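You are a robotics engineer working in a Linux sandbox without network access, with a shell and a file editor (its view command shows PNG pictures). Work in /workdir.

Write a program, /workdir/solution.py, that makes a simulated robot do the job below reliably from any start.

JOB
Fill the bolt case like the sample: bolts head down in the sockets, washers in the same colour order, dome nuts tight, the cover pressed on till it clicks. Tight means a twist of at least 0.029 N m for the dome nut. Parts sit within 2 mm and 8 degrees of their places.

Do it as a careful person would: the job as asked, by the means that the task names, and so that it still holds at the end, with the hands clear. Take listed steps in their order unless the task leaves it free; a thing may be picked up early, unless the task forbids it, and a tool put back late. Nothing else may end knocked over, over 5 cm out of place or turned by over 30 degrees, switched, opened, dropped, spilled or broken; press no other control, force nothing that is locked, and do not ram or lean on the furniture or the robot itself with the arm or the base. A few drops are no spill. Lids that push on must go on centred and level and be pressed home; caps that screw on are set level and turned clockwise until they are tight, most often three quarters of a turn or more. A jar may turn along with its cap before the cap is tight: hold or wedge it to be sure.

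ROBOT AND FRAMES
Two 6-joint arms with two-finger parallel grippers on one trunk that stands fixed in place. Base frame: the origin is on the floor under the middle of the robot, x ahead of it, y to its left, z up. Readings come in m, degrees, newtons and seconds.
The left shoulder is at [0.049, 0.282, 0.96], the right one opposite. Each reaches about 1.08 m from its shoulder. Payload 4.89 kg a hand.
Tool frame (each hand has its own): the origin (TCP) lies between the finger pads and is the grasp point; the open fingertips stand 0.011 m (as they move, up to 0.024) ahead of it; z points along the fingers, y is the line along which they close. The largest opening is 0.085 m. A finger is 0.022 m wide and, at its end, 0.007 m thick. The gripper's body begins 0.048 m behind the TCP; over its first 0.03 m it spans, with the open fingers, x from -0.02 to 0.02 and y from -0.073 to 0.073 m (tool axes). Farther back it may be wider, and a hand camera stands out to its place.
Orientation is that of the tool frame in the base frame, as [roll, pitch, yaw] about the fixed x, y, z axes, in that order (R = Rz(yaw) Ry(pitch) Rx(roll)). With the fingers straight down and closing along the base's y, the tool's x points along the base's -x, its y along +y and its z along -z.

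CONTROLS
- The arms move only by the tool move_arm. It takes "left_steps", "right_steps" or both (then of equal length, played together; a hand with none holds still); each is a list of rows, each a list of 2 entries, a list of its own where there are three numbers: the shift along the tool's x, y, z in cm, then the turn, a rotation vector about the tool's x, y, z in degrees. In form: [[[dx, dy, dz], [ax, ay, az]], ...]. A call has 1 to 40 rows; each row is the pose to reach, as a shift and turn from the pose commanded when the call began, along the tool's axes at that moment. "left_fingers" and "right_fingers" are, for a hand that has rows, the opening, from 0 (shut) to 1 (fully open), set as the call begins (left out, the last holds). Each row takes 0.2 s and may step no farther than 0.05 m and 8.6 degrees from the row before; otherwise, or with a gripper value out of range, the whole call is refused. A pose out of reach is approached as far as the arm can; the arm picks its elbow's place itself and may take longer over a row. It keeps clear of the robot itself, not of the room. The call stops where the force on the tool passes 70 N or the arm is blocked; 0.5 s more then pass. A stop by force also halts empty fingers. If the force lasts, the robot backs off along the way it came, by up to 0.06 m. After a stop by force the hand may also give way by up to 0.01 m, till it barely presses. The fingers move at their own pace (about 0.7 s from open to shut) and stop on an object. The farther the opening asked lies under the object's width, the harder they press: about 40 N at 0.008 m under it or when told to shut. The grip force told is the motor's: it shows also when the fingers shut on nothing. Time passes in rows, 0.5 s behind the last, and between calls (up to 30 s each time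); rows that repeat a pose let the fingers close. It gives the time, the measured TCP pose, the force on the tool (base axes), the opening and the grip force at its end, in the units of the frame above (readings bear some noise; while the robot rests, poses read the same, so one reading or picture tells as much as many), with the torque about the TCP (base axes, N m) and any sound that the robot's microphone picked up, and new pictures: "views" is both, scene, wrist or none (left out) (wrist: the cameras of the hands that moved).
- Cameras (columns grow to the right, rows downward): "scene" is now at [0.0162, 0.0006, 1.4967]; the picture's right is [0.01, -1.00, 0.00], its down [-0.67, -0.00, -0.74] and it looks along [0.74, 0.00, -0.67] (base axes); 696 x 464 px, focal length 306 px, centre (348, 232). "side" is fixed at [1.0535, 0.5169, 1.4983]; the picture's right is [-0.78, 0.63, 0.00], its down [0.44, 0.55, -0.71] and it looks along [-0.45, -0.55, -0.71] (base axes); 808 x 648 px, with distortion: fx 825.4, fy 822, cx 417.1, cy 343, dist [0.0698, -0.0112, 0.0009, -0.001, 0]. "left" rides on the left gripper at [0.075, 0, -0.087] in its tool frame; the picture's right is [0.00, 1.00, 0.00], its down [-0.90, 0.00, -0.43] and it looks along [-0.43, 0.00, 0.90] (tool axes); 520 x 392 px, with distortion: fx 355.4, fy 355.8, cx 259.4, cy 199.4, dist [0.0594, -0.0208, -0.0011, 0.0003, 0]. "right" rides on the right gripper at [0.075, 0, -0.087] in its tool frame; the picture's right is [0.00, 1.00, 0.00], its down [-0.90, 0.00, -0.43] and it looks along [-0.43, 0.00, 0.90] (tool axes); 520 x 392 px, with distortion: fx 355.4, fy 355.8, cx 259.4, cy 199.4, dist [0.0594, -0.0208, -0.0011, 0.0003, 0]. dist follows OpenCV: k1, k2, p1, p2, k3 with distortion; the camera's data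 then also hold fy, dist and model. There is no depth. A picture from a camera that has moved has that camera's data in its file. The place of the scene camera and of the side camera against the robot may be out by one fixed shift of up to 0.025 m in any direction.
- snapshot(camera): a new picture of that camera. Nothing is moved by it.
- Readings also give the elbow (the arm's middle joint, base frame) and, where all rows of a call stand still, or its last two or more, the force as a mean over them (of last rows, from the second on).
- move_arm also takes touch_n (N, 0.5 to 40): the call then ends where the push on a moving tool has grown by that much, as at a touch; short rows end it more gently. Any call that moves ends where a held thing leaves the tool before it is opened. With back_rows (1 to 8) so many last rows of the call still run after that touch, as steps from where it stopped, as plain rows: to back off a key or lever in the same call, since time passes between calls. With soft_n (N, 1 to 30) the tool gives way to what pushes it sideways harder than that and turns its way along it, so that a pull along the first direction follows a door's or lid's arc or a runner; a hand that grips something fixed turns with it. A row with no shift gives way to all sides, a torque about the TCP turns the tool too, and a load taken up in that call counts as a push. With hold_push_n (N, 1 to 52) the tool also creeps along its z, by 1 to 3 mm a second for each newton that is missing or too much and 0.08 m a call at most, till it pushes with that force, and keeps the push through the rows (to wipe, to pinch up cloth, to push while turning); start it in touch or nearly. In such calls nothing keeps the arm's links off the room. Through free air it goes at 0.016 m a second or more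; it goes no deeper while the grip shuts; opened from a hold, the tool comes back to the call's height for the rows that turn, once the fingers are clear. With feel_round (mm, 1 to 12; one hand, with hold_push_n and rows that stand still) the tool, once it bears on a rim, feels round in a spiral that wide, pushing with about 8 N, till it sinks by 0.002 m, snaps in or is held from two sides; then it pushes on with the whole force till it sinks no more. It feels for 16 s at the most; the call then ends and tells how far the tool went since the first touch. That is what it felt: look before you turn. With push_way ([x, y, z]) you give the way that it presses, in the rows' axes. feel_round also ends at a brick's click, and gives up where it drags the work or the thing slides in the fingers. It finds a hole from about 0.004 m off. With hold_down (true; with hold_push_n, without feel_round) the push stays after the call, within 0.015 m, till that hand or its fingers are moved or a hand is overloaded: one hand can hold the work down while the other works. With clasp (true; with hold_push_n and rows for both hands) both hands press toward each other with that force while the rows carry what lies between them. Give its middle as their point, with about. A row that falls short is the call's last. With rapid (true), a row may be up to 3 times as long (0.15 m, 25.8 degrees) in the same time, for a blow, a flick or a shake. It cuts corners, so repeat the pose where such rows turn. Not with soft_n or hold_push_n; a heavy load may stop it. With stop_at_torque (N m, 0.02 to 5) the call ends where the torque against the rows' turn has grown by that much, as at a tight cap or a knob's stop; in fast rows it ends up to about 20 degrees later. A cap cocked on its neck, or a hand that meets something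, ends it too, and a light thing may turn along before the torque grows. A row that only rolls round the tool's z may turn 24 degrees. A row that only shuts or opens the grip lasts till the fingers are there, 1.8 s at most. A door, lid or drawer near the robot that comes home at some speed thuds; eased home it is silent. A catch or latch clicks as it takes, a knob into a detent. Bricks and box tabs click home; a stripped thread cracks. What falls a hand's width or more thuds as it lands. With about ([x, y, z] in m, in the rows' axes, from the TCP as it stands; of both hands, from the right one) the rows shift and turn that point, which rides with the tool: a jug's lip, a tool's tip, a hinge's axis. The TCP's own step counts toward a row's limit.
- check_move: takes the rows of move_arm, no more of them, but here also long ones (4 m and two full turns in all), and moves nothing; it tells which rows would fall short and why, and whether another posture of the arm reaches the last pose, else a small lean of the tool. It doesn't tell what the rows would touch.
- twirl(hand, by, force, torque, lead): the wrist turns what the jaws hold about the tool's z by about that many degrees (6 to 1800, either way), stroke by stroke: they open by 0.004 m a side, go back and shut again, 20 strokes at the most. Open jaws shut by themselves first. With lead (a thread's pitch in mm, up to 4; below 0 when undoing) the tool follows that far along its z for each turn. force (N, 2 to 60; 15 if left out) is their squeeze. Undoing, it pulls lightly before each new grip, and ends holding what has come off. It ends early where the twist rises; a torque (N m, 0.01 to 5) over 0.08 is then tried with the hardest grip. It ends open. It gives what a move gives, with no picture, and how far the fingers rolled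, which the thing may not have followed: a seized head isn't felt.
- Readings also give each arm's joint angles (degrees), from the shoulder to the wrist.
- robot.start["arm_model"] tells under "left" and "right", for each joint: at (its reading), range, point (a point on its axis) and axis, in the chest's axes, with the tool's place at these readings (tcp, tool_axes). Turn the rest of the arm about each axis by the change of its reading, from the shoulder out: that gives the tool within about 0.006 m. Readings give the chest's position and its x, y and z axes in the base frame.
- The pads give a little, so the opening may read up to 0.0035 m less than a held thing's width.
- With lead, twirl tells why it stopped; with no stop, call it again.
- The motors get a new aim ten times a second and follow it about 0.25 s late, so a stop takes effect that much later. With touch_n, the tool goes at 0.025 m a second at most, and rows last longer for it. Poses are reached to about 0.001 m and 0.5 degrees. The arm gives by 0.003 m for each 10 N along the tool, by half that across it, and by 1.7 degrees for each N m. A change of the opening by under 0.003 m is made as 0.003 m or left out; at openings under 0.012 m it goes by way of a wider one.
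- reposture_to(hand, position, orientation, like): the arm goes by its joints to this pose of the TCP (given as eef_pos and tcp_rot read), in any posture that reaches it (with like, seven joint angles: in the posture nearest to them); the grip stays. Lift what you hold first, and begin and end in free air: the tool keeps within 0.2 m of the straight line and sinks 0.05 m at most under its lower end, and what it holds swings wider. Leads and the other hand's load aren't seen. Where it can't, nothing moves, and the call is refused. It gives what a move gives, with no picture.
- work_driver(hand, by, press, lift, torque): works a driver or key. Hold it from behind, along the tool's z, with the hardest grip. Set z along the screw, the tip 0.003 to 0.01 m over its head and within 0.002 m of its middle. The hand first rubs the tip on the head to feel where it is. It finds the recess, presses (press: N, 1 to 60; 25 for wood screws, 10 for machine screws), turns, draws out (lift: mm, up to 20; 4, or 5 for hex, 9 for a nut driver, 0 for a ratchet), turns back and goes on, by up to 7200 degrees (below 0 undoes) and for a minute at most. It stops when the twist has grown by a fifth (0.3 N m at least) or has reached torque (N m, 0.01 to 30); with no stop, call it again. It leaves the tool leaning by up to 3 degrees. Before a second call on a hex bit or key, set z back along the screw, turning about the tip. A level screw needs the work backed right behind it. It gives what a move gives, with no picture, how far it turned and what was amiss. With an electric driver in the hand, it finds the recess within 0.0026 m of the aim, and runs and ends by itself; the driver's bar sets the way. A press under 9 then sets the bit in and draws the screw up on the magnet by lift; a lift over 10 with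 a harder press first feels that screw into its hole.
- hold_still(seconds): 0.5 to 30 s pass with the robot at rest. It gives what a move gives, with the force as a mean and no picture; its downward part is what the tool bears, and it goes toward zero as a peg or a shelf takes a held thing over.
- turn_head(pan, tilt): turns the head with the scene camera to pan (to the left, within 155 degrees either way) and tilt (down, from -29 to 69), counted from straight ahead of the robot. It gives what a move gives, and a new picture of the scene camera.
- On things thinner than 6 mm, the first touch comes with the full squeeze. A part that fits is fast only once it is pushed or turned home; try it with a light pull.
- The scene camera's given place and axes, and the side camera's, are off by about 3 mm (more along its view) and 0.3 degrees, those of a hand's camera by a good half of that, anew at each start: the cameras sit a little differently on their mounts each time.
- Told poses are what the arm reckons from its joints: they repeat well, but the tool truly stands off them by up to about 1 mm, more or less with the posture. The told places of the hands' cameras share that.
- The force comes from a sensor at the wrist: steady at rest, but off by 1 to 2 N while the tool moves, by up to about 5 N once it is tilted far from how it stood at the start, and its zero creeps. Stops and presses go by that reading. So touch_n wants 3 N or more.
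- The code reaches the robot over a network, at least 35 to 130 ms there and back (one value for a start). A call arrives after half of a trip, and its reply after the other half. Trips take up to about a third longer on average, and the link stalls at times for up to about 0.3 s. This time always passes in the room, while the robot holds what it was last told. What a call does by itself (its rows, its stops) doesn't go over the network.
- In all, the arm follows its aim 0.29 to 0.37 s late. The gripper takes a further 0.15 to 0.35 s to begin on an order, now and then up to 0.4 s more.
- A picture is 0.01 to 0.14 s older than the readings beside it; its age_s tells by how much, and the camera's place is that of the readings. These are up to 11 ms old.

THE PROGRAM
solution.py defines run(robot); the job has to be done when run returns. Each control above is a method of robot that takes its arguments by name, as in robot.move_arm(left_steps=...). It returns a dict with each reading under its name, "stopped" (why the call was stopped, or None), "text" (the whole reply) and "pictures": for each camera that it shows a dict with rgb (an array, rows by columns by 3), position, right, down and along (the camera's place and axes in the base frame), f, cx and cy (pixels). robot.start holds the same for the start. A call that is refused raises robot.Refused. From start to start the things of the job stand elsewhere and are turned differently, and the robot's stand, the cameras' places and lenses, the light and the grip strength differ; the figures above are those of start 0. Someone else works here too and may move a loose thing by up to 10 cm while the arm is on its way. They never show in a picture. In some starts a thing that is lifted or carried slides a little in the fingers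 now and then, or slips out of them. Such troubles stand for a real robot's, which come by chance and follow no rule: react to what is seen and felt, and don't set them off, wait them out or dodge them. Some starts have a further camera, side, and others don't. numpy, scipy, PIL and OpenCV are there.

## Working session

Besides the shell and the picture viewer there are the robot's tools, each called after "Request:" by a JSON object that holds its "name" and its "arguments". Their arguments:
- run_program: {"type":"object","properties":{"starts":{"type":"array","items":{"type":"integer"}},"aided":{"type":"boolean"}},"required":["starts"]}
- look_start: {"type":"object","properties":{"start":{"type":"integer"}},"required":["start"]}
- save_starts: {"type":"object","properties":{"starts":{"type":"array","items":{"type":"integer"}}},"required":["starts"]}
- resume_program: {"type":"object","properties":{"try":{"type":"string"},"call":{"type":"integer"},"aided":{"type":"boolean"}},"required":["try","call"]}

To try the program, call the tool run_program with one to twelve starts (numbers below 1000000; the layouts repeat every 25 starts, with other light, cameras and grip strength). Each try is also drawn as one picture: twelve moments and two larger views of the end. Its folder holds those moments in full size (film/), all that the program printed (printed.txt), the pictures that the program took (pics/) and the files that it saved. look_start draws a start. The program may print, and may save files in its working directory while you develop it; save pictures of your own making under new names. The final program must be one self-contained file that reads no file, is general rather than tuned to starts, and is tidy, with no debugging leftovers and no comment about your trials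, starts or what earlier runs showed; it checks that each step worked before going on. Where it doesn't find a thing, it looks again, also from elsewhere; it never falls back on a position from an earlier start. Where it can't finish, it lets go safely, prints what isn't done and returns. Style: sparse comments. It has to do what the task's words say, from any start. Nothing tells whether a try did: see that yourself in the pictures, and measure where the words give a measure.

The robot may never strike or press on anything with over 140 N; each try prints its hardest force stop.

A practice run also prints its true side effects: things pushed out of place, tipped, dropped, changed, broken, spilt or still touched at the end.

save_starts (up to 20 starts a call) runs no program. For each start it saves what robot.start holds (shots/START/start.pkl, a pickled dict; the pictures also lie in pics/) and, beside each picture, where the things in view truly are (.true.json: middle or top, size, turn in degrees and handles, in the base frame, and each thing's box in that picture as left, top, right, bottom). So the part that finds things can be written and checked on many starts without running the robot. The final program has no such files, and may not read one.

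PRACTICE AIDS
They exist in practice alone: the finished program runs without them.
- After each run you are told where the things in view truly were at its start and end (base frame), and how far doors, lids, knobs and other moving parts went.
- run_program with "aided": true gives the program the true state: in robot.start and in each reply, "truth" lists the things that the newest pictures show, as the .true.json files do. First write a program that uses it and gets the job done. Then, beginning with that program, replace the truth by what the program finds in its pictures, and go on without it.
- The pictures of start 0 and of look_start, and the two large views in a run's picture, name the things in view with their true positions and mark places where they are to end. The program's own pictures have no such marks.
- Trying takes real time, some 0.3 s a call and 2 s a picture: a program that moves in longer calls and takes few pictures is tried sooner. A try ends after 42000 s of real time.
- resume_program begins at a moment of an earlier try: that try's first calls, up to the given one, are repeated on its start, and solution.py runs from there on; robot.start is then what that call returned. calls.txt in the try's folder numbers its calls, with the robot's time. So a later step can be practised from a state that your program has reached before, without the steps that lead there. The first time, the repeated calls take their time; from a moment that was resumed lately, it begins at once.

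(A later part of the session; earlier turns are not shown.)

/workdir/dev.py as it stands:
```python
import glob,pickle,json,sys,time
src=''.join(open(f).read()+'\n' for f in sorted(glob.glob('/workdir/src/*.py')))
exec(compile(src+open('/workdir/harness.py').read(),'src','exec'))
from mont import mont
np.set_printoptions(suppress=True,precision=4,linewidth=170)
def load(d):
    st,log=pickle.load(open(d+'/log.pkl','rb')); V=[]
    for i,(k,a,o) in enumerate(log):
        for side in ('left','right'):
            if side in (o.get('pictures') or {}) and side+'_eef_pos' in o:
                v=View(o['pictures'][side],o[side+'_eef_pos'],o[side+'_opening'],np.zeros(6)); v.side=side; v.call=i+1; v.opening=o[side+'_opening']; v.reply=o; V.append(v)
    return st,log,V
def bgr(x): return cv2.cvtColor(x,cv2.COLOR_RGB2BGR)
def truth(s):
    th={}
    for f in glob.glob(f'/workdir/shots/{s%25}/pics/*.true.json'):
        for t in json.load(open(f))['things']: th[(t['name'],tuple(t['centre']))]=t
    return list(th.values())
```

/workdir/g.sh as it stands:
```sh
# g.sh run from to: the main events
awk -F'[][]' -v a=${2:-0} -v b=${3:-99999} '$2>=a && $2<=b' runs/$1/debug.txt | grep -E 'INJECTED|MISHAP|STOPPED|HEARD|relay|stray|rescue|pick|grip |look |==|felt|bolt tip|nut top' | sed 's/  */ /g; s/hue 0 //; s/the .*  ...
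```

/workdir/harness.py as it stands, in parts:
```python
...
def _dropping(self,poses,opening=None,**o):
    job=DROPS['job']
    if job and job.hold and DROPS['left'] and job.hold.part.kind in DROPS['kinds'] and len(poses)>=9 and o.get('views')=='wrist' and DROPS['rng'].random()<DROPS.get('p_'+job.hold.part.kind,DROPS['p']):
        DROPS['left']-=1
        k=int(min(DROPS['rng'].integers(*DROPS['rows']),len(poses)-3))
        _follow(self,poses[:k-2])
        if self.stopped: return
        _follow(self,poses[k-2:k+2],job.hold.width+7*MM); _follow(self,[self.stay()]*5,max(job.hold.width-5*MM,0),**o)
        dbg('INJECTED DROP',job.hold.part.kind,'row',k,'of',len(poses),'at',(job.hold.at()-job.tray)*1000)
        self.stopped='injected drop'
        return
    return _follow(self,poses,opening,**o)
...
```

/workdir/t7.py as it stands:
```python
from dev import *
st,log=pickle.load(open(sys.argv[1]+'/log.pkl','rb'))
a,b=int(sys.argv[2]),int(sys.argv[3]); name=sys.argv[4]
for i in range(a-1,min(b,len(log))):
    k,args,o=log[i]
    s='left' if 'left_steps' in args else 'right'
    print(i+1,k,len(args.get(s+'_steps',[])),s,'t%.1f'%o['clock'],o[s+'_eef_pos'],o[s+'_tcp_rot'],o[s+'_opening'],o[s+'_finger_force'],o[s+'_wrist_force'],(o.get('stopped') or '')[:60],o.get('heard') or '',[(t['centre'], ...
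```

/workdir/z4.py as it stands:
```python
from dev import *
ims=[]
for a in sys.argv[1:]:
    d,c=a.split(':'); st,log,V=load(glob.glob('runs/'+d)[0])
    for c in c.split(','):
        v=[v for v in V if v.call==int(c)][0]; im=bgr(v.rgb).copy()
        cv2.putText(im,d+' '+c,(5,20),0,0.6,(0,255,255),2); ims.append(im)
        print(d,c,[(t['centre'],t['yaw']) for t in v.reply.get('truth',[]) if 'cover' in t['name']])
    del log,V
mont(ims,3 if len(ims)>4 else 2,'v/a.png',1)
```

Request:
{"name": "run_program", "arguments": {"starts": [1,2,4,5,11,12], "aided": true}}

```text
start 1: the program ran to its end; ended at 1586 s after 541 calls; force stops 0; side effects: none; picture: runs/033_start1/film.png
truly, at the start (base frame, m): short plate bolt middle [0.837, 0.061, 0.808], turned -94.0 degrees; blue trim washer middle [0.915, 0.105, 0.803], turned -131.0 degrees; short plate bolt middle [0.683, 0.088, 0.808], turned 82.0 degrees; red trim washer middle [0.756, 0.052, 0.803], turned -7.0 degrees; short plate bolt middle [0.71, 0.164, 0.808], turned -148.0 degrees; purple trim washer middle [0.897, 0.038, 0.803], turned -68.0 degrees; short plate bolt middle [0.878, 0.077, 0.808], turned 40.0 degrees; green trim washer middle [0.744, 0.117, 0.803], turned -45.0 degrees; dome nut middle [0.762, -0.336, 0.806], turned -81.0 degrees; dome nut middle [0.87, -0.277, 0.806], turned 122.0 degrees; dome nut middle [0.832, -0.253, 0.806], turned 130.0 degrees; dome nut middle [0.766, -0.246, 0.806], turned -117.0 degrees; clear case cover middle [0.691, -0.128, 0.817], turned 79.0 degrees; bolt case tray middle [0.8, -0.105, 0.81], turned -90.0 degrees
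truly, at the end (base frame, m): short plate bolt middle [0.8, -0.048, 0.821], turned 87.0 degrees; blue trim washer middle [0.8, -0.048, 0.82], turned 47.0 degrees; short plate bolt middle [0.8, -0.124, 0.821], turned -93.0 degrees; red trim washer middle [0.8, -0.086, 0.82], turned 93.0 degrees; short plate bolt middle [0.8, -0.162, 0.821], turned 88.0 degrees; purple trim washer middle [0.8, -0.124, 0.82], turned 138.0 degrees; short plate bolt middle [0.8, -0.086, 0.821], turned 148.0 degrees; green trim washer middle [0.8, -0.162, 0.82], turned -179.0 degrees; dome nut middle [0.8, -0.162, 0.829], turned 140.0 degrees; dome nut middle [0.8, -0.048, 0.829], turned -85.0 degrees; dome nut middle [0.8, -0.086, 0.829], turned -103.0 degrees; dome nut middle [0.8, -0.124, 0.829], turned 33.0 degrees; clear case cover middle [0.748, -0.104, 0.825], turned 91.0 degrees
truly, parts that move: parcel scale tare button slides from 0 (shut) to 2 (open) mm: -0 at the start, -0 to -0 on the way, -0 at the end; navy box lid turns from 0 (shut) to 150 (open) degrees: -0 at the start, -0 to -0 on the way, -0 at the end
Stopped: a cover was not found. Not done: set the cover on, press the cover home.

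start 2: the program ran to its end; ended at 1389 s after 511 calls; force stops 0; side effects: none; picture: runs/033_start2/film.png
truly, at the start (base frame, m): short plate bolt middle [0.833, 0.203, 0.808], turned 121.0 degrees; blue trim washer middle [0.746, 0.175, 0.803], turned 81.0 degrees; short plate bolt middle [0.677, 0.217, 0.808], turned 168.0 degrees; red trim washer middle [0.695, -0.213, 0.803], turned 168.0 degrees; short plate bolt middle [0.893, 0.197, 0.808], turned -120.0 degrees; purple trim washer middle [0.687, 0.132, 0.803], turned -166.0 degrees; short plate bolt middle [0.901, -0.162, 0.808], turned 154.0 degrees; green trim washer middle [0.793, 0.284, 0.803], turned -128.0 degrees; dome nut middle [0.737, -0.167, 0.806], turned 64.0 degrees; dome nut middle [0.869, -0.235, 0.806], turned 37.0 degrees; dome nut middle [0.768, -0.229, 0.806], turned 64.0 degrees; dome nut middle [0.866, -0.133, 0.806], turned 162.0 degrees; clear case cover middle [0.708, -0.029, 0.817], turned -93.0 degrees; bolt case tray middle [0.8, -0.005, 0.81], turned -90.0 degrees; finished sample middle [0.895, -0.005, 0.834], turned -90.0 degrees
truly, at the end (base frame, m): short plate bolt middle [0.8, -0.024, 0.821], turned -32.0 degrees; blue trim washer middle [0.8, 0.051, 0.82], turned -116.0 degrees; short plate bolt middle [0.8, -0.062, 0.821], turned -32.0 degrees; red trim washer middle [0.8, 0.014, 0.82], turned 5.0 degrees; short plate bolt middle [0.8, 0.052, 0.821], turned -33.0 degrees; purple trim washer middle [0.8, -0.025, 0.82], turned 76.0 degrees; short plate bolt middle [0.8, 0.014, 0.821], turned 28.0 degrees; green trim washer middle [0.8, -0.062, 0.82], turned 32.0 degrees; dome nut middle [0.8, -0.062, 0.829], turned -136.0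 degrees; dome nut middle [0.8, -0.024, 0.829], turned -93.0 degrees; dome nut middle [0.8, 0.014, 0.829], turned -150.0 degrees; dome nut middle [0.8, 0.052, 0.829], turned -49.0 degrees; clear case cover middle [0.8, -0.005, 0.824], turned -90.0 degrees
truly, parts that move: parcel scale tare button slides from 0 (shut) to 2 (open) mm: -0 at the start, -0 to -0 on the way, -0 at the end
The case is filled and closed.

start 4: the program ran to its end; ended at 1214 s after 498 calls; force stops 0; side effects: none; picture: runs/033_start4/film.png
truly, at the start (base frame, m): short plate bolt middle [0.892, 0.211, 0.808], turned -103.0 degrees; blue trim washer middle [0.888, 0.352, 0.803], turned -178.0 degrees; short plate bolt middle [0.728, 0.299, 0.808], turned 174.0 degrees; red trim washer middle [0.766, 0.322, 0.803], turned -28.0 degrees; short plate bolt middle [0.92, 0.26, 0.808], turned -75.0 degrees; purple trim washer middle [0.792, 0.252, 0.803], turned -44.0 degrees; short plate bolt middle [0.789, 0.2, 0.808], turned -64.0 degrees; green trim washer middle [0.73, 0.155, 0.803], turned 19.0 degrees; dome nut middle [0.848, -0.118, 0.806], turned -47.0 degrees; dome nut middle [0.809, -0.136, 0.806], turned -10.0 degrees; dome nut middle [0.77, 0.152, 0.806], turned 79.0 degrees; dome nut middle [0.927, 0.191, 0.806], turned -146.0 degrees; clear case cover middle [0.755, 0.023, 0.817], turned -100.0 degrees
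truly, at the end (base frame, m): short plate bolt middle [0.85, 0.102, 0.821], turned 150.0 degrees; blue trim washer middle [0.85, 0.102, 0.82], turned -174.0 degrees; short plate bolt middle [0.85, 0.026, 0.821], turned -94.0 degrees; red trim washer middle [0.85, 0.064, 0.82], turned 140.0 degrees; short plate bolt middle [0.85, -0.012, 0.821], turned -33.0 degrees; purple trim washer middle [0.851, 0.026, 0.82], turned 59.0 degrees; short plate bolt middle [0.85, 0.064, 0.821], turned 87.0 degrees; green trim washer middle [0.85, -0.012, 0.82], turned 60.0 degrees; dome nut middle [0.85, 0.064, 0.829], turned 110.0 degrees; dome nut middle [0.85, 0.026, 0.829], turned 123.0 degrees; dome nut middle [0.85, -0.012, 0.829], turned 107.0 degrees; dome nut middle [0.85, 0.102, 0.829], turned 72.0 degrees; clear case cover middle [0.85, 0.045, 0.824], turned -90.0 degrees
truly, parts that move: parcel scale tare button slides from 0 (shut) to 2 (open) mm: -0 at the start, -0 to -0 on the way, -0 at the end; navy box lid turns from 0 (shut) to 150 (open) degrees: -0 at the start, -0 to -0 on the way, -0 at the end
The case is filled and closed.

start 5: the program ran to its end; ended at 1503 s after 470 calls; force stops 0; side effects: none; picture: runs/033_start5/film.png
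truly, at the start (base frame, m): short plate bolt middle [0.923, -0.121, 0.808], turned 96.0 degrees; blue trim washer middle [0.793, 0.222, 0.803], turned 159.0 degrees; short plate bolt middle [0.813, 0.153, 0.808], turned 24.0 degrees; red trim washer middle [0.79, -0.139, 0.803], turned 139.0 degrees; short plate bolt middle [0.859, 0.271, 0.808], turned 46.0 degrees; purple trim washer middle [0.908, 0.162, 0.803], turned 172.0 degrees; short plate bolt middle [0.727, 0.108, 0.808], turned -37.0 degrees; green trim washer middle [0.95, 0.16, 0.803], turned 29.0 degrees; dome nut middle [0.923, -0.237, 0.806], turned -69.0 degrees; dome nut middle [0.779, -0.199, 0.806], turned 170.0 degrees; dome nut middle [0.794, 0.12, 0.806], turned -144.0 degrees; dome nut middle [0.751, -0.163, 0.806], turned 76.0 degrees; clear case cover middle [0.747, -0.011, 0.817], turned -90.0 degrees
truly, at the end (base frame, m): short plate bolt middle [0.85, 0.052, 0.821], turned -151.0 degrees; blue trim washer middle [0.849, 0.052, 0.82], turned 143.0 degrees; short plate bolt middle [0.85, 0.014, 0.821], turned 146.0 degrees; red trim washer middle [0.85, 0.014, 0.82], turned -106.0 degrees; short plate bolt middle [0.85, -0.024, 0.821], turned -153.0 degrees; purple trim washer middle [0.85, -0.024, 0.82], turned -9.0 degrees; short plate bolt middle [0.85, -0.062, 0.821], turned 145.0 degrees; green trim washer middle [0.85, -0.062, 0.82], turned -91.0 degrees; dome nut middle [0.779, 0.034, 0.805], turned 2.0 degrees; dome nut middle [0.85, -0.062, 0.829], turned 25.0 degrees; dome nut middle [0.85, 0.014, 0.829], turned -33.0 degrees; dome nut middle [0.85, -0.024, 0.829], turned -91.0 degrees; clear case cover middle [0.746, -0.011, 0.817], turned -90.0 degrees
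truly, parts that move: parcel scale tare button slides from 0 (shut) to 2 (open) mm: -0 at the start, -0 to -0 on the way, -0 at the end; navy box lid turns from 0 (shut) to 150 (open) degrees: -0 at the start, -0 to -0 on the way, -0 at the end
Stopped: a nut was not found. Not done: nut 4, set the cover on, press the cover home.

start 11: the program ran to its end; ended at 869 s after 188 calls; force stops 0; side effects: sets washer purple on the floor; picture: runs/033_start11/film.png
truly, at the start (base frame, m): short plate bolt middle [0.887, 0.308, 0.808], turned -84.0 degrees; blue trim washer middle [0.9, 0.197, 0.803], turned -72.0 degrees; short plate bolt middle [0.939, 0.197, 0.808], turned -108.0 degrees; red trim washer middle [0.777, 0.232, 0.803], turned -128.0 degrees; short plate bolt middle [0.873, 0.276, 0.808], turned -9.0 degrees; purple trim washer middle [0.803, 0.16, 0.803], turned 71.0 degrees; short plate bolt middle [0.817, 0.202, 0.808], turned 31.0 degrees; green trim washer middle [0.836, 0.247, 0.803], turned 61.0 degrees; dome nut middle [0.783, -0.172, 0.806], turned 14.0 degrees; dome nut middle [0.967, -0.112, 0.806], turned -152.0 degrees; dome nut middle [0.861, 0.211, 0.806], turned 173.0 degrees; dome nut middle [0.9, -0.13, 0.806], turned 24.0 degrees; clear case cover middle [0.811, 0.045, 0.817], turned -90.0 degrees
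truly, at the end (base frame, m): short plate bolt middle [0.9, 0.064, 0.821], turned -90.0 degrees; blue trim washer middle [0.9, 0.197, 0.803], turned -72.0 degrees; short plate bolt middle [0.9, 0.101, 0.821], turned -90.0 degrees; red trim washer middle [0.777, 0.232, 0.803], turned -128.0 degrees; short plate bolt middle [0.9, -0.013, 0.821], turned -31.0 degrees; purple trim washer middle [1.252, -0.975, 0.01], turned -9.0 degrees; short plate bolt middle [0.9, 0.025, 0.821], turned 30.0 degrees; green trim washer middle [0.9, -0.013, 0.82], turned 46.0 degrees; dome nut middle [0.783, -0.172, 0.806], turned 14.0 degrees; dome nut middle [0.967, -0.112, 0.806], turned -152.0 degrees; dome nut middle [0.861, 0.211, 0.806], turned 173.0 degrees; dome nut middle [0.9, -0.13, 0.806], turned 24.0 degrees; clear case cover middle [0.795, -0.004, 0.817], turned -90.0 degrees
truly, parts that move: parcel scale tare button slides from 0 (shut) to 2 (open) mm: -0 at the start, -0 to -0 on the way, -0 at the end; navy box lid turns from 0 (shut) to 150 (open) degrees: -0 at the start, -0 to -0 on the way, -0 at the end
Stopped: a washer was not found. Not done: washer 2, washer 3, washer 4, nut 1, nut 2, nut 3, nut 4, set the cover on, press the cover home.

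start 12: the program ran to its end; ended at 2534 s after 635 calls; force stops 0; side effects: none; picture: runs/033_start12/film.png
truly, at the start (base frame, m): short plate bolt middle [0.753, 0.045, 0.808], turned -176.0 degrees; blue trim washer middle [0.813, -0.137, 0.803], turned -128.0 degrees; short plate bolt middle [0.901, 0.16, 0.808], turned 78.0 degrees; red trim washer middle [0.951, 0.287, 0.803], turned 132.0 degrees; short plate bolt middle [0.769, -0.047, 0.808], turned -162.0 degrees; purple trim washer middle [0.877, 0.292, 0.803], turned 97.0 degrees; short plate bolt middle [0.88, 0.206, 0.808], turned 26.0 degrees; green trim washer middle [0.731, 0.205, 0.803], turned 71.0 degrees; dome nut middle [0.782, -0.008, 0.806], turned 41.0 degrees; dome nut middle [0.731, 0.014, 0.806], turned 73.0 degrees; dome nut middle [0.767, -0.102, 0.806], turned 63.0 degrees; dome nut middle [0.855, -0.149, 0.806], turned -115.0 degrees; clear case cover middle [0.805, 0.32, 0.817], turned -101.0 degrees; bolt case tray middle [0.85, 0.045, 0.81], turned -90.0 degrees
truly, at the end (base frame, m): short plate bolt middle [0.85, 0.026, 0.821], turned 87.0 degrees; blue trim washer middle [0.85, 0.102, 0.82], turned 87.0 degrees; short plate bolt middle [0.85, 0.064, 0.821], turned -31.0 degrees; red trim washer middle [0.85, 0.064, 0.82], turned -6.0 degrees; short plate bolt middle [0.85, 0.102, 0.821], turned -90.0 degrees; purple trim washer middle [0.851, 0.026, 0.82], turned -37.0 degrees; short plate bolt middle [0.85, -0.012, 0.821], turned 147.0 degrees; green trim washer middle [0.85, -0.012, 0.82], turned -172.0 degrees; dome nut middle [0.85, -0.012, 0.829], turned 106.0 degrees; dome nut middle [0.85, 0.026, 0.829], turned -71.0 degrees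; dome nut middle [0.85, 0.064, 0.829], turned -70.0 degrees; dome nut middle [0.85, 0.102, 0.829], turned 111.0 degrees; clear case cover middle [0.761, 0.207, 0.817], turned -107.0 degrees
truly, parts that move: parcel scale tare button slides from 0 (shut) to 2 (open) mm: -0 at the start, -0 to -0 on the way, -0 at the end; navy box lid turns from 0 (shut) to 150 (open) degrees: -0 at the start, -0 to -0 on the way, -0 at the end
Stopped: a cover was not found. Not done: set the cover on, press the cover home.
```

```bash
cd /workdir; for s in 1 2 4 5 11 12; do echo "--- $s"; sh g.sh 033_start$s 0 9999 110 | grep -E 'INJECTED|MISHAP|STOPPED|rescue|relay' | sed 's/\] .*MISHAP/] M/; s/INJECTED DROP/DROP/' | awk '{k=$0; sub(/^\[[0-9]+\]/,"",k); if(k!=p) print; p=k}' | head -24; done; grep -E "cover" runs/033_start12/debug.txt | tail -22 | sed 's/  */ /g' | cut -c1-70 | paste - -; grep -E "cover|stray" runs/033_start1/debug.txt | grep -A8 INJ | sed 's/  */ /g' | cut -c1-110
```

```text
--- 1
[37] STOPPED stopped in row 6 (right hand): the held thing left the tool; the commanded pose is now the measur
[37] M the right arm stopped in row 6 (right hand): the held thing left the tool; the commanded pose is n
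[112] DROP washer row 11 of 18 at [ -0.3 -57.5 92.7]
[116] rescue lying washer [783.3 -69.7 812.9] yaw 180 sh 0.92 hue 148 b 0.00 13.5 left 26.03 -7.5 0 0 -30
[155] M the lying washer was a washer at 0 degrees
[475] DROP cover row 8 of 12 at [-0.4 0. 46.6]
[479] rescue lying cover [ 731.9 -103.6 799.4] yaw 180 sh 0.80 b 0.00 0 right 18.86 0 0 90 90
[485] M the grip missed the cover
[486] rescue lying cover [ 736.3 -103.9 799.4] yaw 180 sh 0.80 b 0.00 0 right 18.87 0 0 90 90
[492] M the grip missed the cover
[493] rescue lying cover [ 748.1 -103.2 799.4] yaw 180 sh 0.80 b 0.00 0 right 43.04 0 5 90 90
[499] M the grip missed the cover
[500] rescue lying cover [ 751.5 -103. 799.4] yaw 1 sh 0.80 b 0.00 0 right 49.83 0 15 90.83 90.83
[506] M the grip missed the cover
[507] rescue lying cover [ 753.7 -102.9 799.4] yaw 0 sh 0.80 b 0.00 0 right 51.1 0 15 90.28 90.28
[513] M the grip missed the cover
--- 2
[60] DROP bolt row 10 of 15 at [ -0.3 -19. 87.3]
[93] relay to [0.72 0.0953 0.7996] 90
[186] M the washer was not where it had been
[478] DROP cover row 8 of 11 at [-0.3 0.2 46.2]
[482] rescue lying cover [803.1 0.4 799.6] yaw 180 sh 0.79 b 0.00 0 right 35.6 0 0 89.61 89.61
--- 4
[151] DROP washer row 6 of 17 at [ 19.1 181.5 92.9]
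[249] M the nut was not where it had been
[467] DROP cover row 8 of 11 at [-0.8 -0.3 46.4]
[471] rescue lying cover [861. 47.5 813.6] yaw 8 sh 0.79 b 0.00 13.5 left 42.79 0 5 -81.61 -81.61
--- 5
[89] DROP bolt row 14 of 17 at [-0.1 56.9 56. ]
[91] rescue lying bolt [849.9 45.1 815.7] yaw 6 sh 0.85 b 0.35 16.5 left 33.88 0 10 5.711 -45
[103] relay to [0.7503 0.1145 0.7992] 90
[285] DROP nut row 12 of 16 at [ -0.8 -19. 56.9]
[364] relay to [0.7703 0.1045 0.7992] 90
[366] M the lying nut was a nut at 41 degrees
--- 11
[109] DROP washer row 12 of 16 at [ -0.3 -18.8 57.2]
[113] rescue lying washer [889. 46.2 813.6] yaw 180 sh 0.75 hue -94 b 0.00 13.5 left 61.39 5 20 -90 -105
[118] STOPPED stopped in row 3 (left hand): the held thing left the tool; the commanded pose is now the measur
[119] M the grip missed the washer
[120] rescue lying washer [855.2 30.7 805.1] yaw 180 sh 0.75 hue -94 b 0.00 5 right 25.14 4 10 0 30
[127] M the grip missed the washer
[129] rescue lying washer [855.5 35.5 805.1] yaw 180 sh 0.75 hue -94 b 0.00 5 right 25.32 4 10 0 30
[136] M the grip missed the washer
[138] rescue lying washer [855.9 43.8 805.1] yaw 180 sh 0.75 hue -94 b 0.00 5 right 26.35 4 10 0 30
[145] M the grip missed the washer
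[147] rescue lying washer [858.5 52.8 800.1] yaw 180 sh 0.75 hue -94 b 0.00 0 left 26.49 -7.5 0 0 0
--- 12
[63] DROP bolt row 9 of 12 at [ 0.1 -19.5 56.9]
[93] relay to [ 0.7305 -0.0249 0.7997] -120
[167] M the washer was not where it had been
[187] DROP washer row 10 of 15 at [-0. 57.1 90.5]
[191] rescue lying washer [834.2 19. 823.2] yaw 180 sh 0.89 hue -138 b 0.00 23.5 left 18.71 -7.5 0 0 -30
[197] M the grip missed the washer
[198] rescue lying washer [841.2 10.5 816.2] yaw 60 sh 0.89 hue -138 b 0.00 16.5 right 118 7.5 35 74.93 60
[437] DROP nut row 6 of 16 at [ 2.4 -68.4 89.7]
[531] DROP cover row 10 of 16 at [-1.8 0.1 80.9]
[535] rescue lying cover [783.6 163.7 799.7] yaw 164 sh 0.82 b 0.00 0 left 20.93 0 0 73.94 73.94
[576] M the cover was not where it had been
[574] pick cover [771.5 194.1 799.7] yaw -18 sh 0.58 hue 0 b 0.00 left	[575] look cover [765.2 200.9 799.7] yaw -16 sh 0.24 hue 0 b 0.00
[576] cover cover [767.5 199.5 799.7] yaw -16 sh 0.50 hue 0 b 0.00	[576] MISHAP the cover was not where it had been
[580] cover cover [778.1 217.7 799.8] yaw -18 sh 0.55 hue 0 b 0.00	[585] cover cover [783.5 212.6 799.7] yaw -16 sh 0.43 hue 0 b 0.00
[586] cover cover [770.7 208.9 799.7] yaw -16 sh 0.48 hue 0 b 0.00	[590] cover cover [783.6 203.7 799.7] yaw -16 sh 0.50 hue 0 b 0.00
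[599] cover cover [765.6 183.1 799.7] yaw -16 sh 0.49 hue 0 b 0.00	[600] cover cover [764.3 197.4 799.7] yaw -16 sh 0.46 hue 0 b 0.00
[604] cover cover [771.7 194.2 799.7] yaw -18 sh 0.56 hue 0 b 0.00	[604] pick cover [771.7 194.2 799.7] yaw -18 sh 0.56 hue 0 b 0.00 left
[605] look cover [773.7 200.6 799.7] yaw -16 sh 0.37 hue 0 b 0.00	[606] cover cover [767.3 199.9 799.7] yaw -16 sh 0.49 hue 0 b 0.00
[606] MISHAP the cover was not where it had been	[610] cover cover [778. 217.2 799.8] yaw -18 sh 0.54 hue 0 b 0.00
[615] cover cover [783.4 212.5 799.7] yaw -16 sh 0.43 hue 0 b 0.00	[616] cover cover [770.7 208.8 799.7] yaw -16 sh 0.48 hue 0 b 0.00
[620] cover cover [783.6 204. 799.7] yaw -16 sh 0.50 hue 0 b 0.00	[629] cover cover [771.3 202.9 799.7] yaw -16 sh 0.53 hue 0 b 0.00
[630] cover cover [764. 197.3 799.7] yaw -16 sh 0.44 hue 0 b 0.00	[634] cover cover [776.8 192.4 799.7] yaw -18 sh 0.49 hue 0 b 0.00
[475] INJECTED DROP cover row 8 of 12 at [-0.4 0. 46.6]
[479] stray areas [1751.3]
[479] rescue lying cover [ 731.9 -103.6 799.4] yaw 180 sh 0.80 hue 0 b 0.00 0 right 18.86 0 0 90 90
[485] MISHAP the grip missed the cover
[486] stray areas [2917.5]
[486] rescue lying cover [ 736.3 -103.9 799.4] yaw 180 sh 0.80 hue 0 b 0.00 0 right 18.87 0 0 90 90
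[492] MISHAP the grip missed the cover
[493] stray areas [3936.7]
[493] rescue lying cover [ 748.1 -103.2 799.4] yaw 180 sh 0.80 hue 0 b 0.00 0 right 43.04 0 5 90 90
```

```bash
cd /workdir && grep -h "grip .*cove" runs/033_start{1,12}/debug.txt | sed 's/  */ /g' | cut -c1-120; python z4.py 033_start1:476,479,486 033_start12:535,575 033_start5:$(grep -h "stray" runs/033_start5/debug.txt | tail -1 | sed 's/\[\([0-9]*\).*/\1/') 033_start11:120,147 033_start12:191 | cut -c1-120; sh g.sh 033_start11 145 160 140
```

```text
[472] grip 48.8 12 [ 0.1166 -0.3581 0.4188] cove(691,-128,817 y78 t0)
[484] grip 45.2 0.2 [ 0.19 0.2736 -1.0812] cove(727,-104,825 y90 t90)
[485] MISHAP the grip missed the cover
[491] grip 45.2 0 [-0.4267 -0.3721 -0.8812] cove(733,-104,825 y91 t90)
[492] MISHAP the grip missed the cover
[498] grip 45.2 0.1 [-0.0295 0.3053 -1.1593] cove(745,-104,825 y91 t90)
[499] MISHAP the grip missed the cover
[505] grip 45.2 0 [ 0.4719 -0.098 -1.1061] cove(747,-104,825 y91 t90)
[506] MISHAP the grip missed the cover
[512] grip 45.2 0.1 [-0.1261 0.2023 -0.7061] cove(748,-104,825 y91 t90)
[513] MISHAP the grip missed the cover
[528] grip 49.2 10 [-0.2608 0.0444 0.1438] cove(805,320,817 y-101 t0)
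[540] grip 49.5 10.4 [ 0.0879 -0.2224 -0.4562] cove(784,165,817 y-107 t180)
033_start1 476 [([0.718, -0.104, 0.825], 89.0)]
033_start1 479 [([0.718, -0.104, 0.825], 89.0)]
033_start1 486 [([0.727, -0.104, 0.825], 90.0)]
033_start12 535 []
033_start12 575 [([0.761, 0.207, 0.817], -107.0)]
033_start5 441 [([0.746, -0.011, 0.817], -90.0)]
033_start11 120 [([0.795, -0.004, 0.817], -90.0)]
033_start11 147 [([0.795, -0.004, 0.817], -90.0)]
033_start12 191 [([0.805, 0.32, 0.817], -101.0)]
[145] MISHAP the grip missed the washer
[147] stray areas [257.2]
[147] rescue lying washer [858.5 52.8 800.1] yaw 180 sh 0.75 hue -94 b 0.00 0 left 26.49 -7.5 0 0 0
[152] grip 19.6 40.2 [ 0.5187 0.2117 -1.3935] wash(854,54,803 y101 t0)
[155] HEARD thud, thud, thud
[158] stray areas [0.]
```

View /workdir/v/a.png

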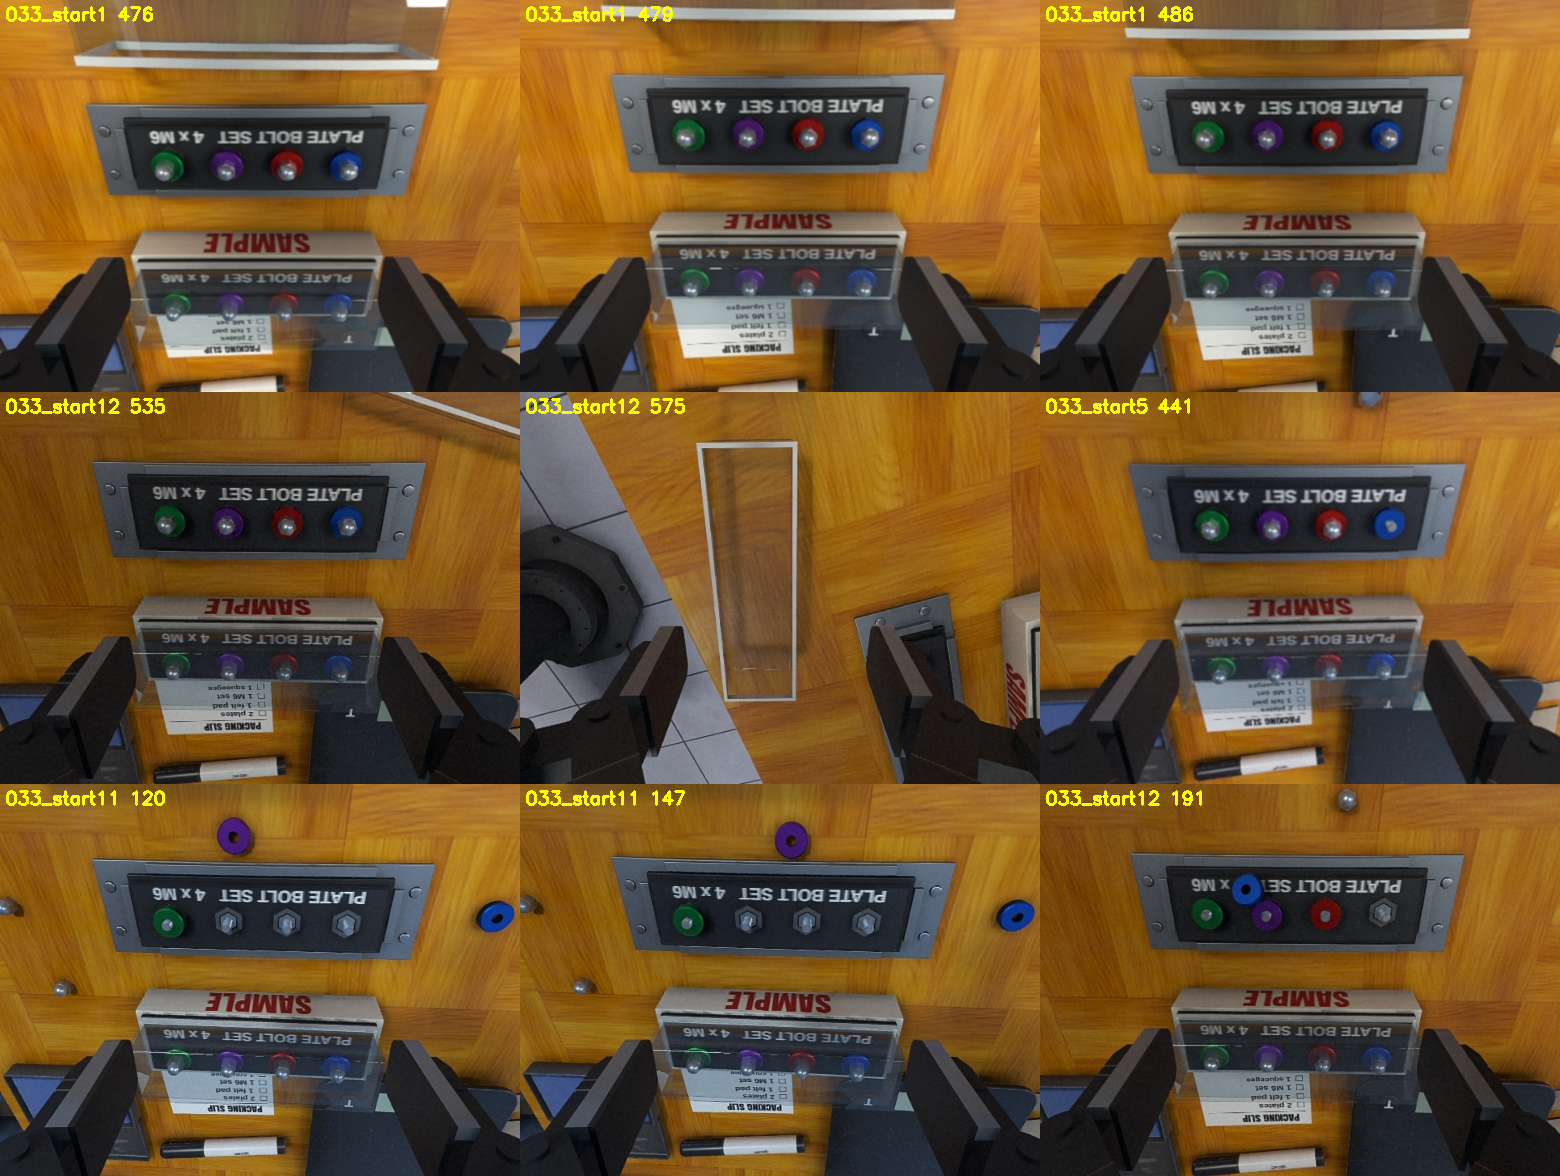

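```bash
cd /workdir && python t7.py runs/033_start11 152 156 purple | cut -c1-210; python t7.py runs/033_start11 117 118 purple | cut -c1-250; grep -E "blob .*\[7[789][0-9.]* +[234][0-9]\." runs/033_start5/debug.txt | sed 's/  */ /g' | cut -c1-80 | head; grep -h "pick cover\|relay\|look cover" runs/033_start11/debug.txt | head -3; grep -h "cover cover" runs/033_start11/debug.txt | sed 's/  */ /g' | cut -c1-60 | head -12 | paste - - -
```

```text
152 move_arm 5 left t443.2 [0.8515, 0.053, 0.8249] [179.9, 0.0, -179.9] 0.0196 40.2 [0.4, -0.6, 0.0]   [([0.854, 0.054, 0.803], 101.0, 0)]
153 move_arm 15 left t446.9 [0.764, -0.0657, 0.8572] [-179.9, 0.7, -179.9] 0.0196 39.6 [-2.7, 1.4, 21.4]   [([0.767, -0.065, 0.836], 102.0, 4)]
154 move_arm 3 left t448.0 [0.7643, -0.0661, 0.8582] [-179.8, 0.6, -179.9] 0.0196 40.1 [0.1, -0.4, 6.2] stopped in row 3 (left hand): the force on the tool changed   [([0.767, -0.065, 0.837], 102.0, 6)]
155 move_arm 5 left t451.1 [0.7642, -0.0661, 0.8585] [-179.8, 0.6, -179.9] 0.0284 0.0 [0.2, -0.7, -0.1]  thud, thud, thud [([0.652, -1.192, 0.016], 29.0, 50)]
156 move_arm 3 left t452.4 [0.7637, -0.0655, 0.8864] [179.7, 0.1, -179.9] 0.0284 0.1 [0.5, -0.3, -0.8]   [([1.237, -0.973, 0.01], -13.0, 93)]
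117 move_arm 8 left t330.4 [0.8892, 0.0499, 0.8411] [180.0, 20.1, 90.0] 0.032 0.1 [-0.3, -0.9, 0.6]   [([0.888, 0.044, 0.816], 114.0, 0)]
118 move_arm 5 left t331.9 [0.8889, 0.0501, 0.8399] [180.0, 20.1, 90.0] 0.0 32.2 [-0.5, -0.5, -0.1] stopped in row 3 (left hand): the held thing left the tool;   [([0.851, 0.03, 0.803], 99.0, 0)]
[4] blob nut [773. 47.4 796.9] yaw 35 sh 0.33 hue 0 b -0.07
[17] blob nut [776.2 43.6 796.9] yaw 27 sh 0.32 hue 0 b -0.05
[90] blob bolt [794.3 45.2 798.9] yaw 40 sh 0.76 hue 0 b 0.00
[103] blob lying nut [772.7 29.1 799.6] yaw 350 sh 0.33 hue 0 b -0.03
[103] blob nut [794. 45.7 799.6] yaw 41 sh 0.65 hue 0 b -0.06
[286] blob lying nut [777.5 33.1 798.9] yaw 333 sh 0.57 hue 0 b -0.13
[286] blob nut [793.8 44.7 798.9] yaw 40 sh 0.66 hue 0 b -0.13
[287] blob lying nut [777.3 33.5 798.9] yaw 327 sh 0.53 hue 0 b -0.11
[287] blob lying bolt [793.9 48.7 798.9] yaw 94 sh 0.60 hue 0 b 0.02
[366] blob lying nut [777.4 33. 799.6] yaw 341 sh 0.41 hue 0 b -0.05
[4] cover cover [811. 45.3 800.4] yaw -0 sh 0.77 hue 0 b 0.0	[17] cover cover [811.6 110.2 800.4] yaw 0 sh 0.39 hue 0 b 0	[157] cover cover [796.2 -5.1 800.4] yaw -1 sh 0.69 hue 0 b 
[161] cover cover [796. -4.5 799.9] yaw -0 sh 0.76 hue 0 b 0	[163] cover cover [795.6 -3.3 799.9] yaw -0 sh 0.72 hue 0 b 	[166] cover cover [796.5 -4.6 799.9] yaw -1 sh 0.76 hue 0 b 
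[173] cover cover [795.9 -4.9 800.4] yaw -1 sh 0.75 hue 0 b 	[175] cover cover [795.7 -3.9 799.9] yaw -0 sh 0.77 hue 0 b 	[176] cover cover [794.9 -3.5 799.9] yaw -0 sh 0.68 hue 0 b 
[180] cover cover [796.5 -4.4 799.9] yaw -0 sh 0.78 hue 0 b 	[187] cover cover [795.7 -5.2 800.4] yaw -0 sh 0.77 hue 0 b 	
```

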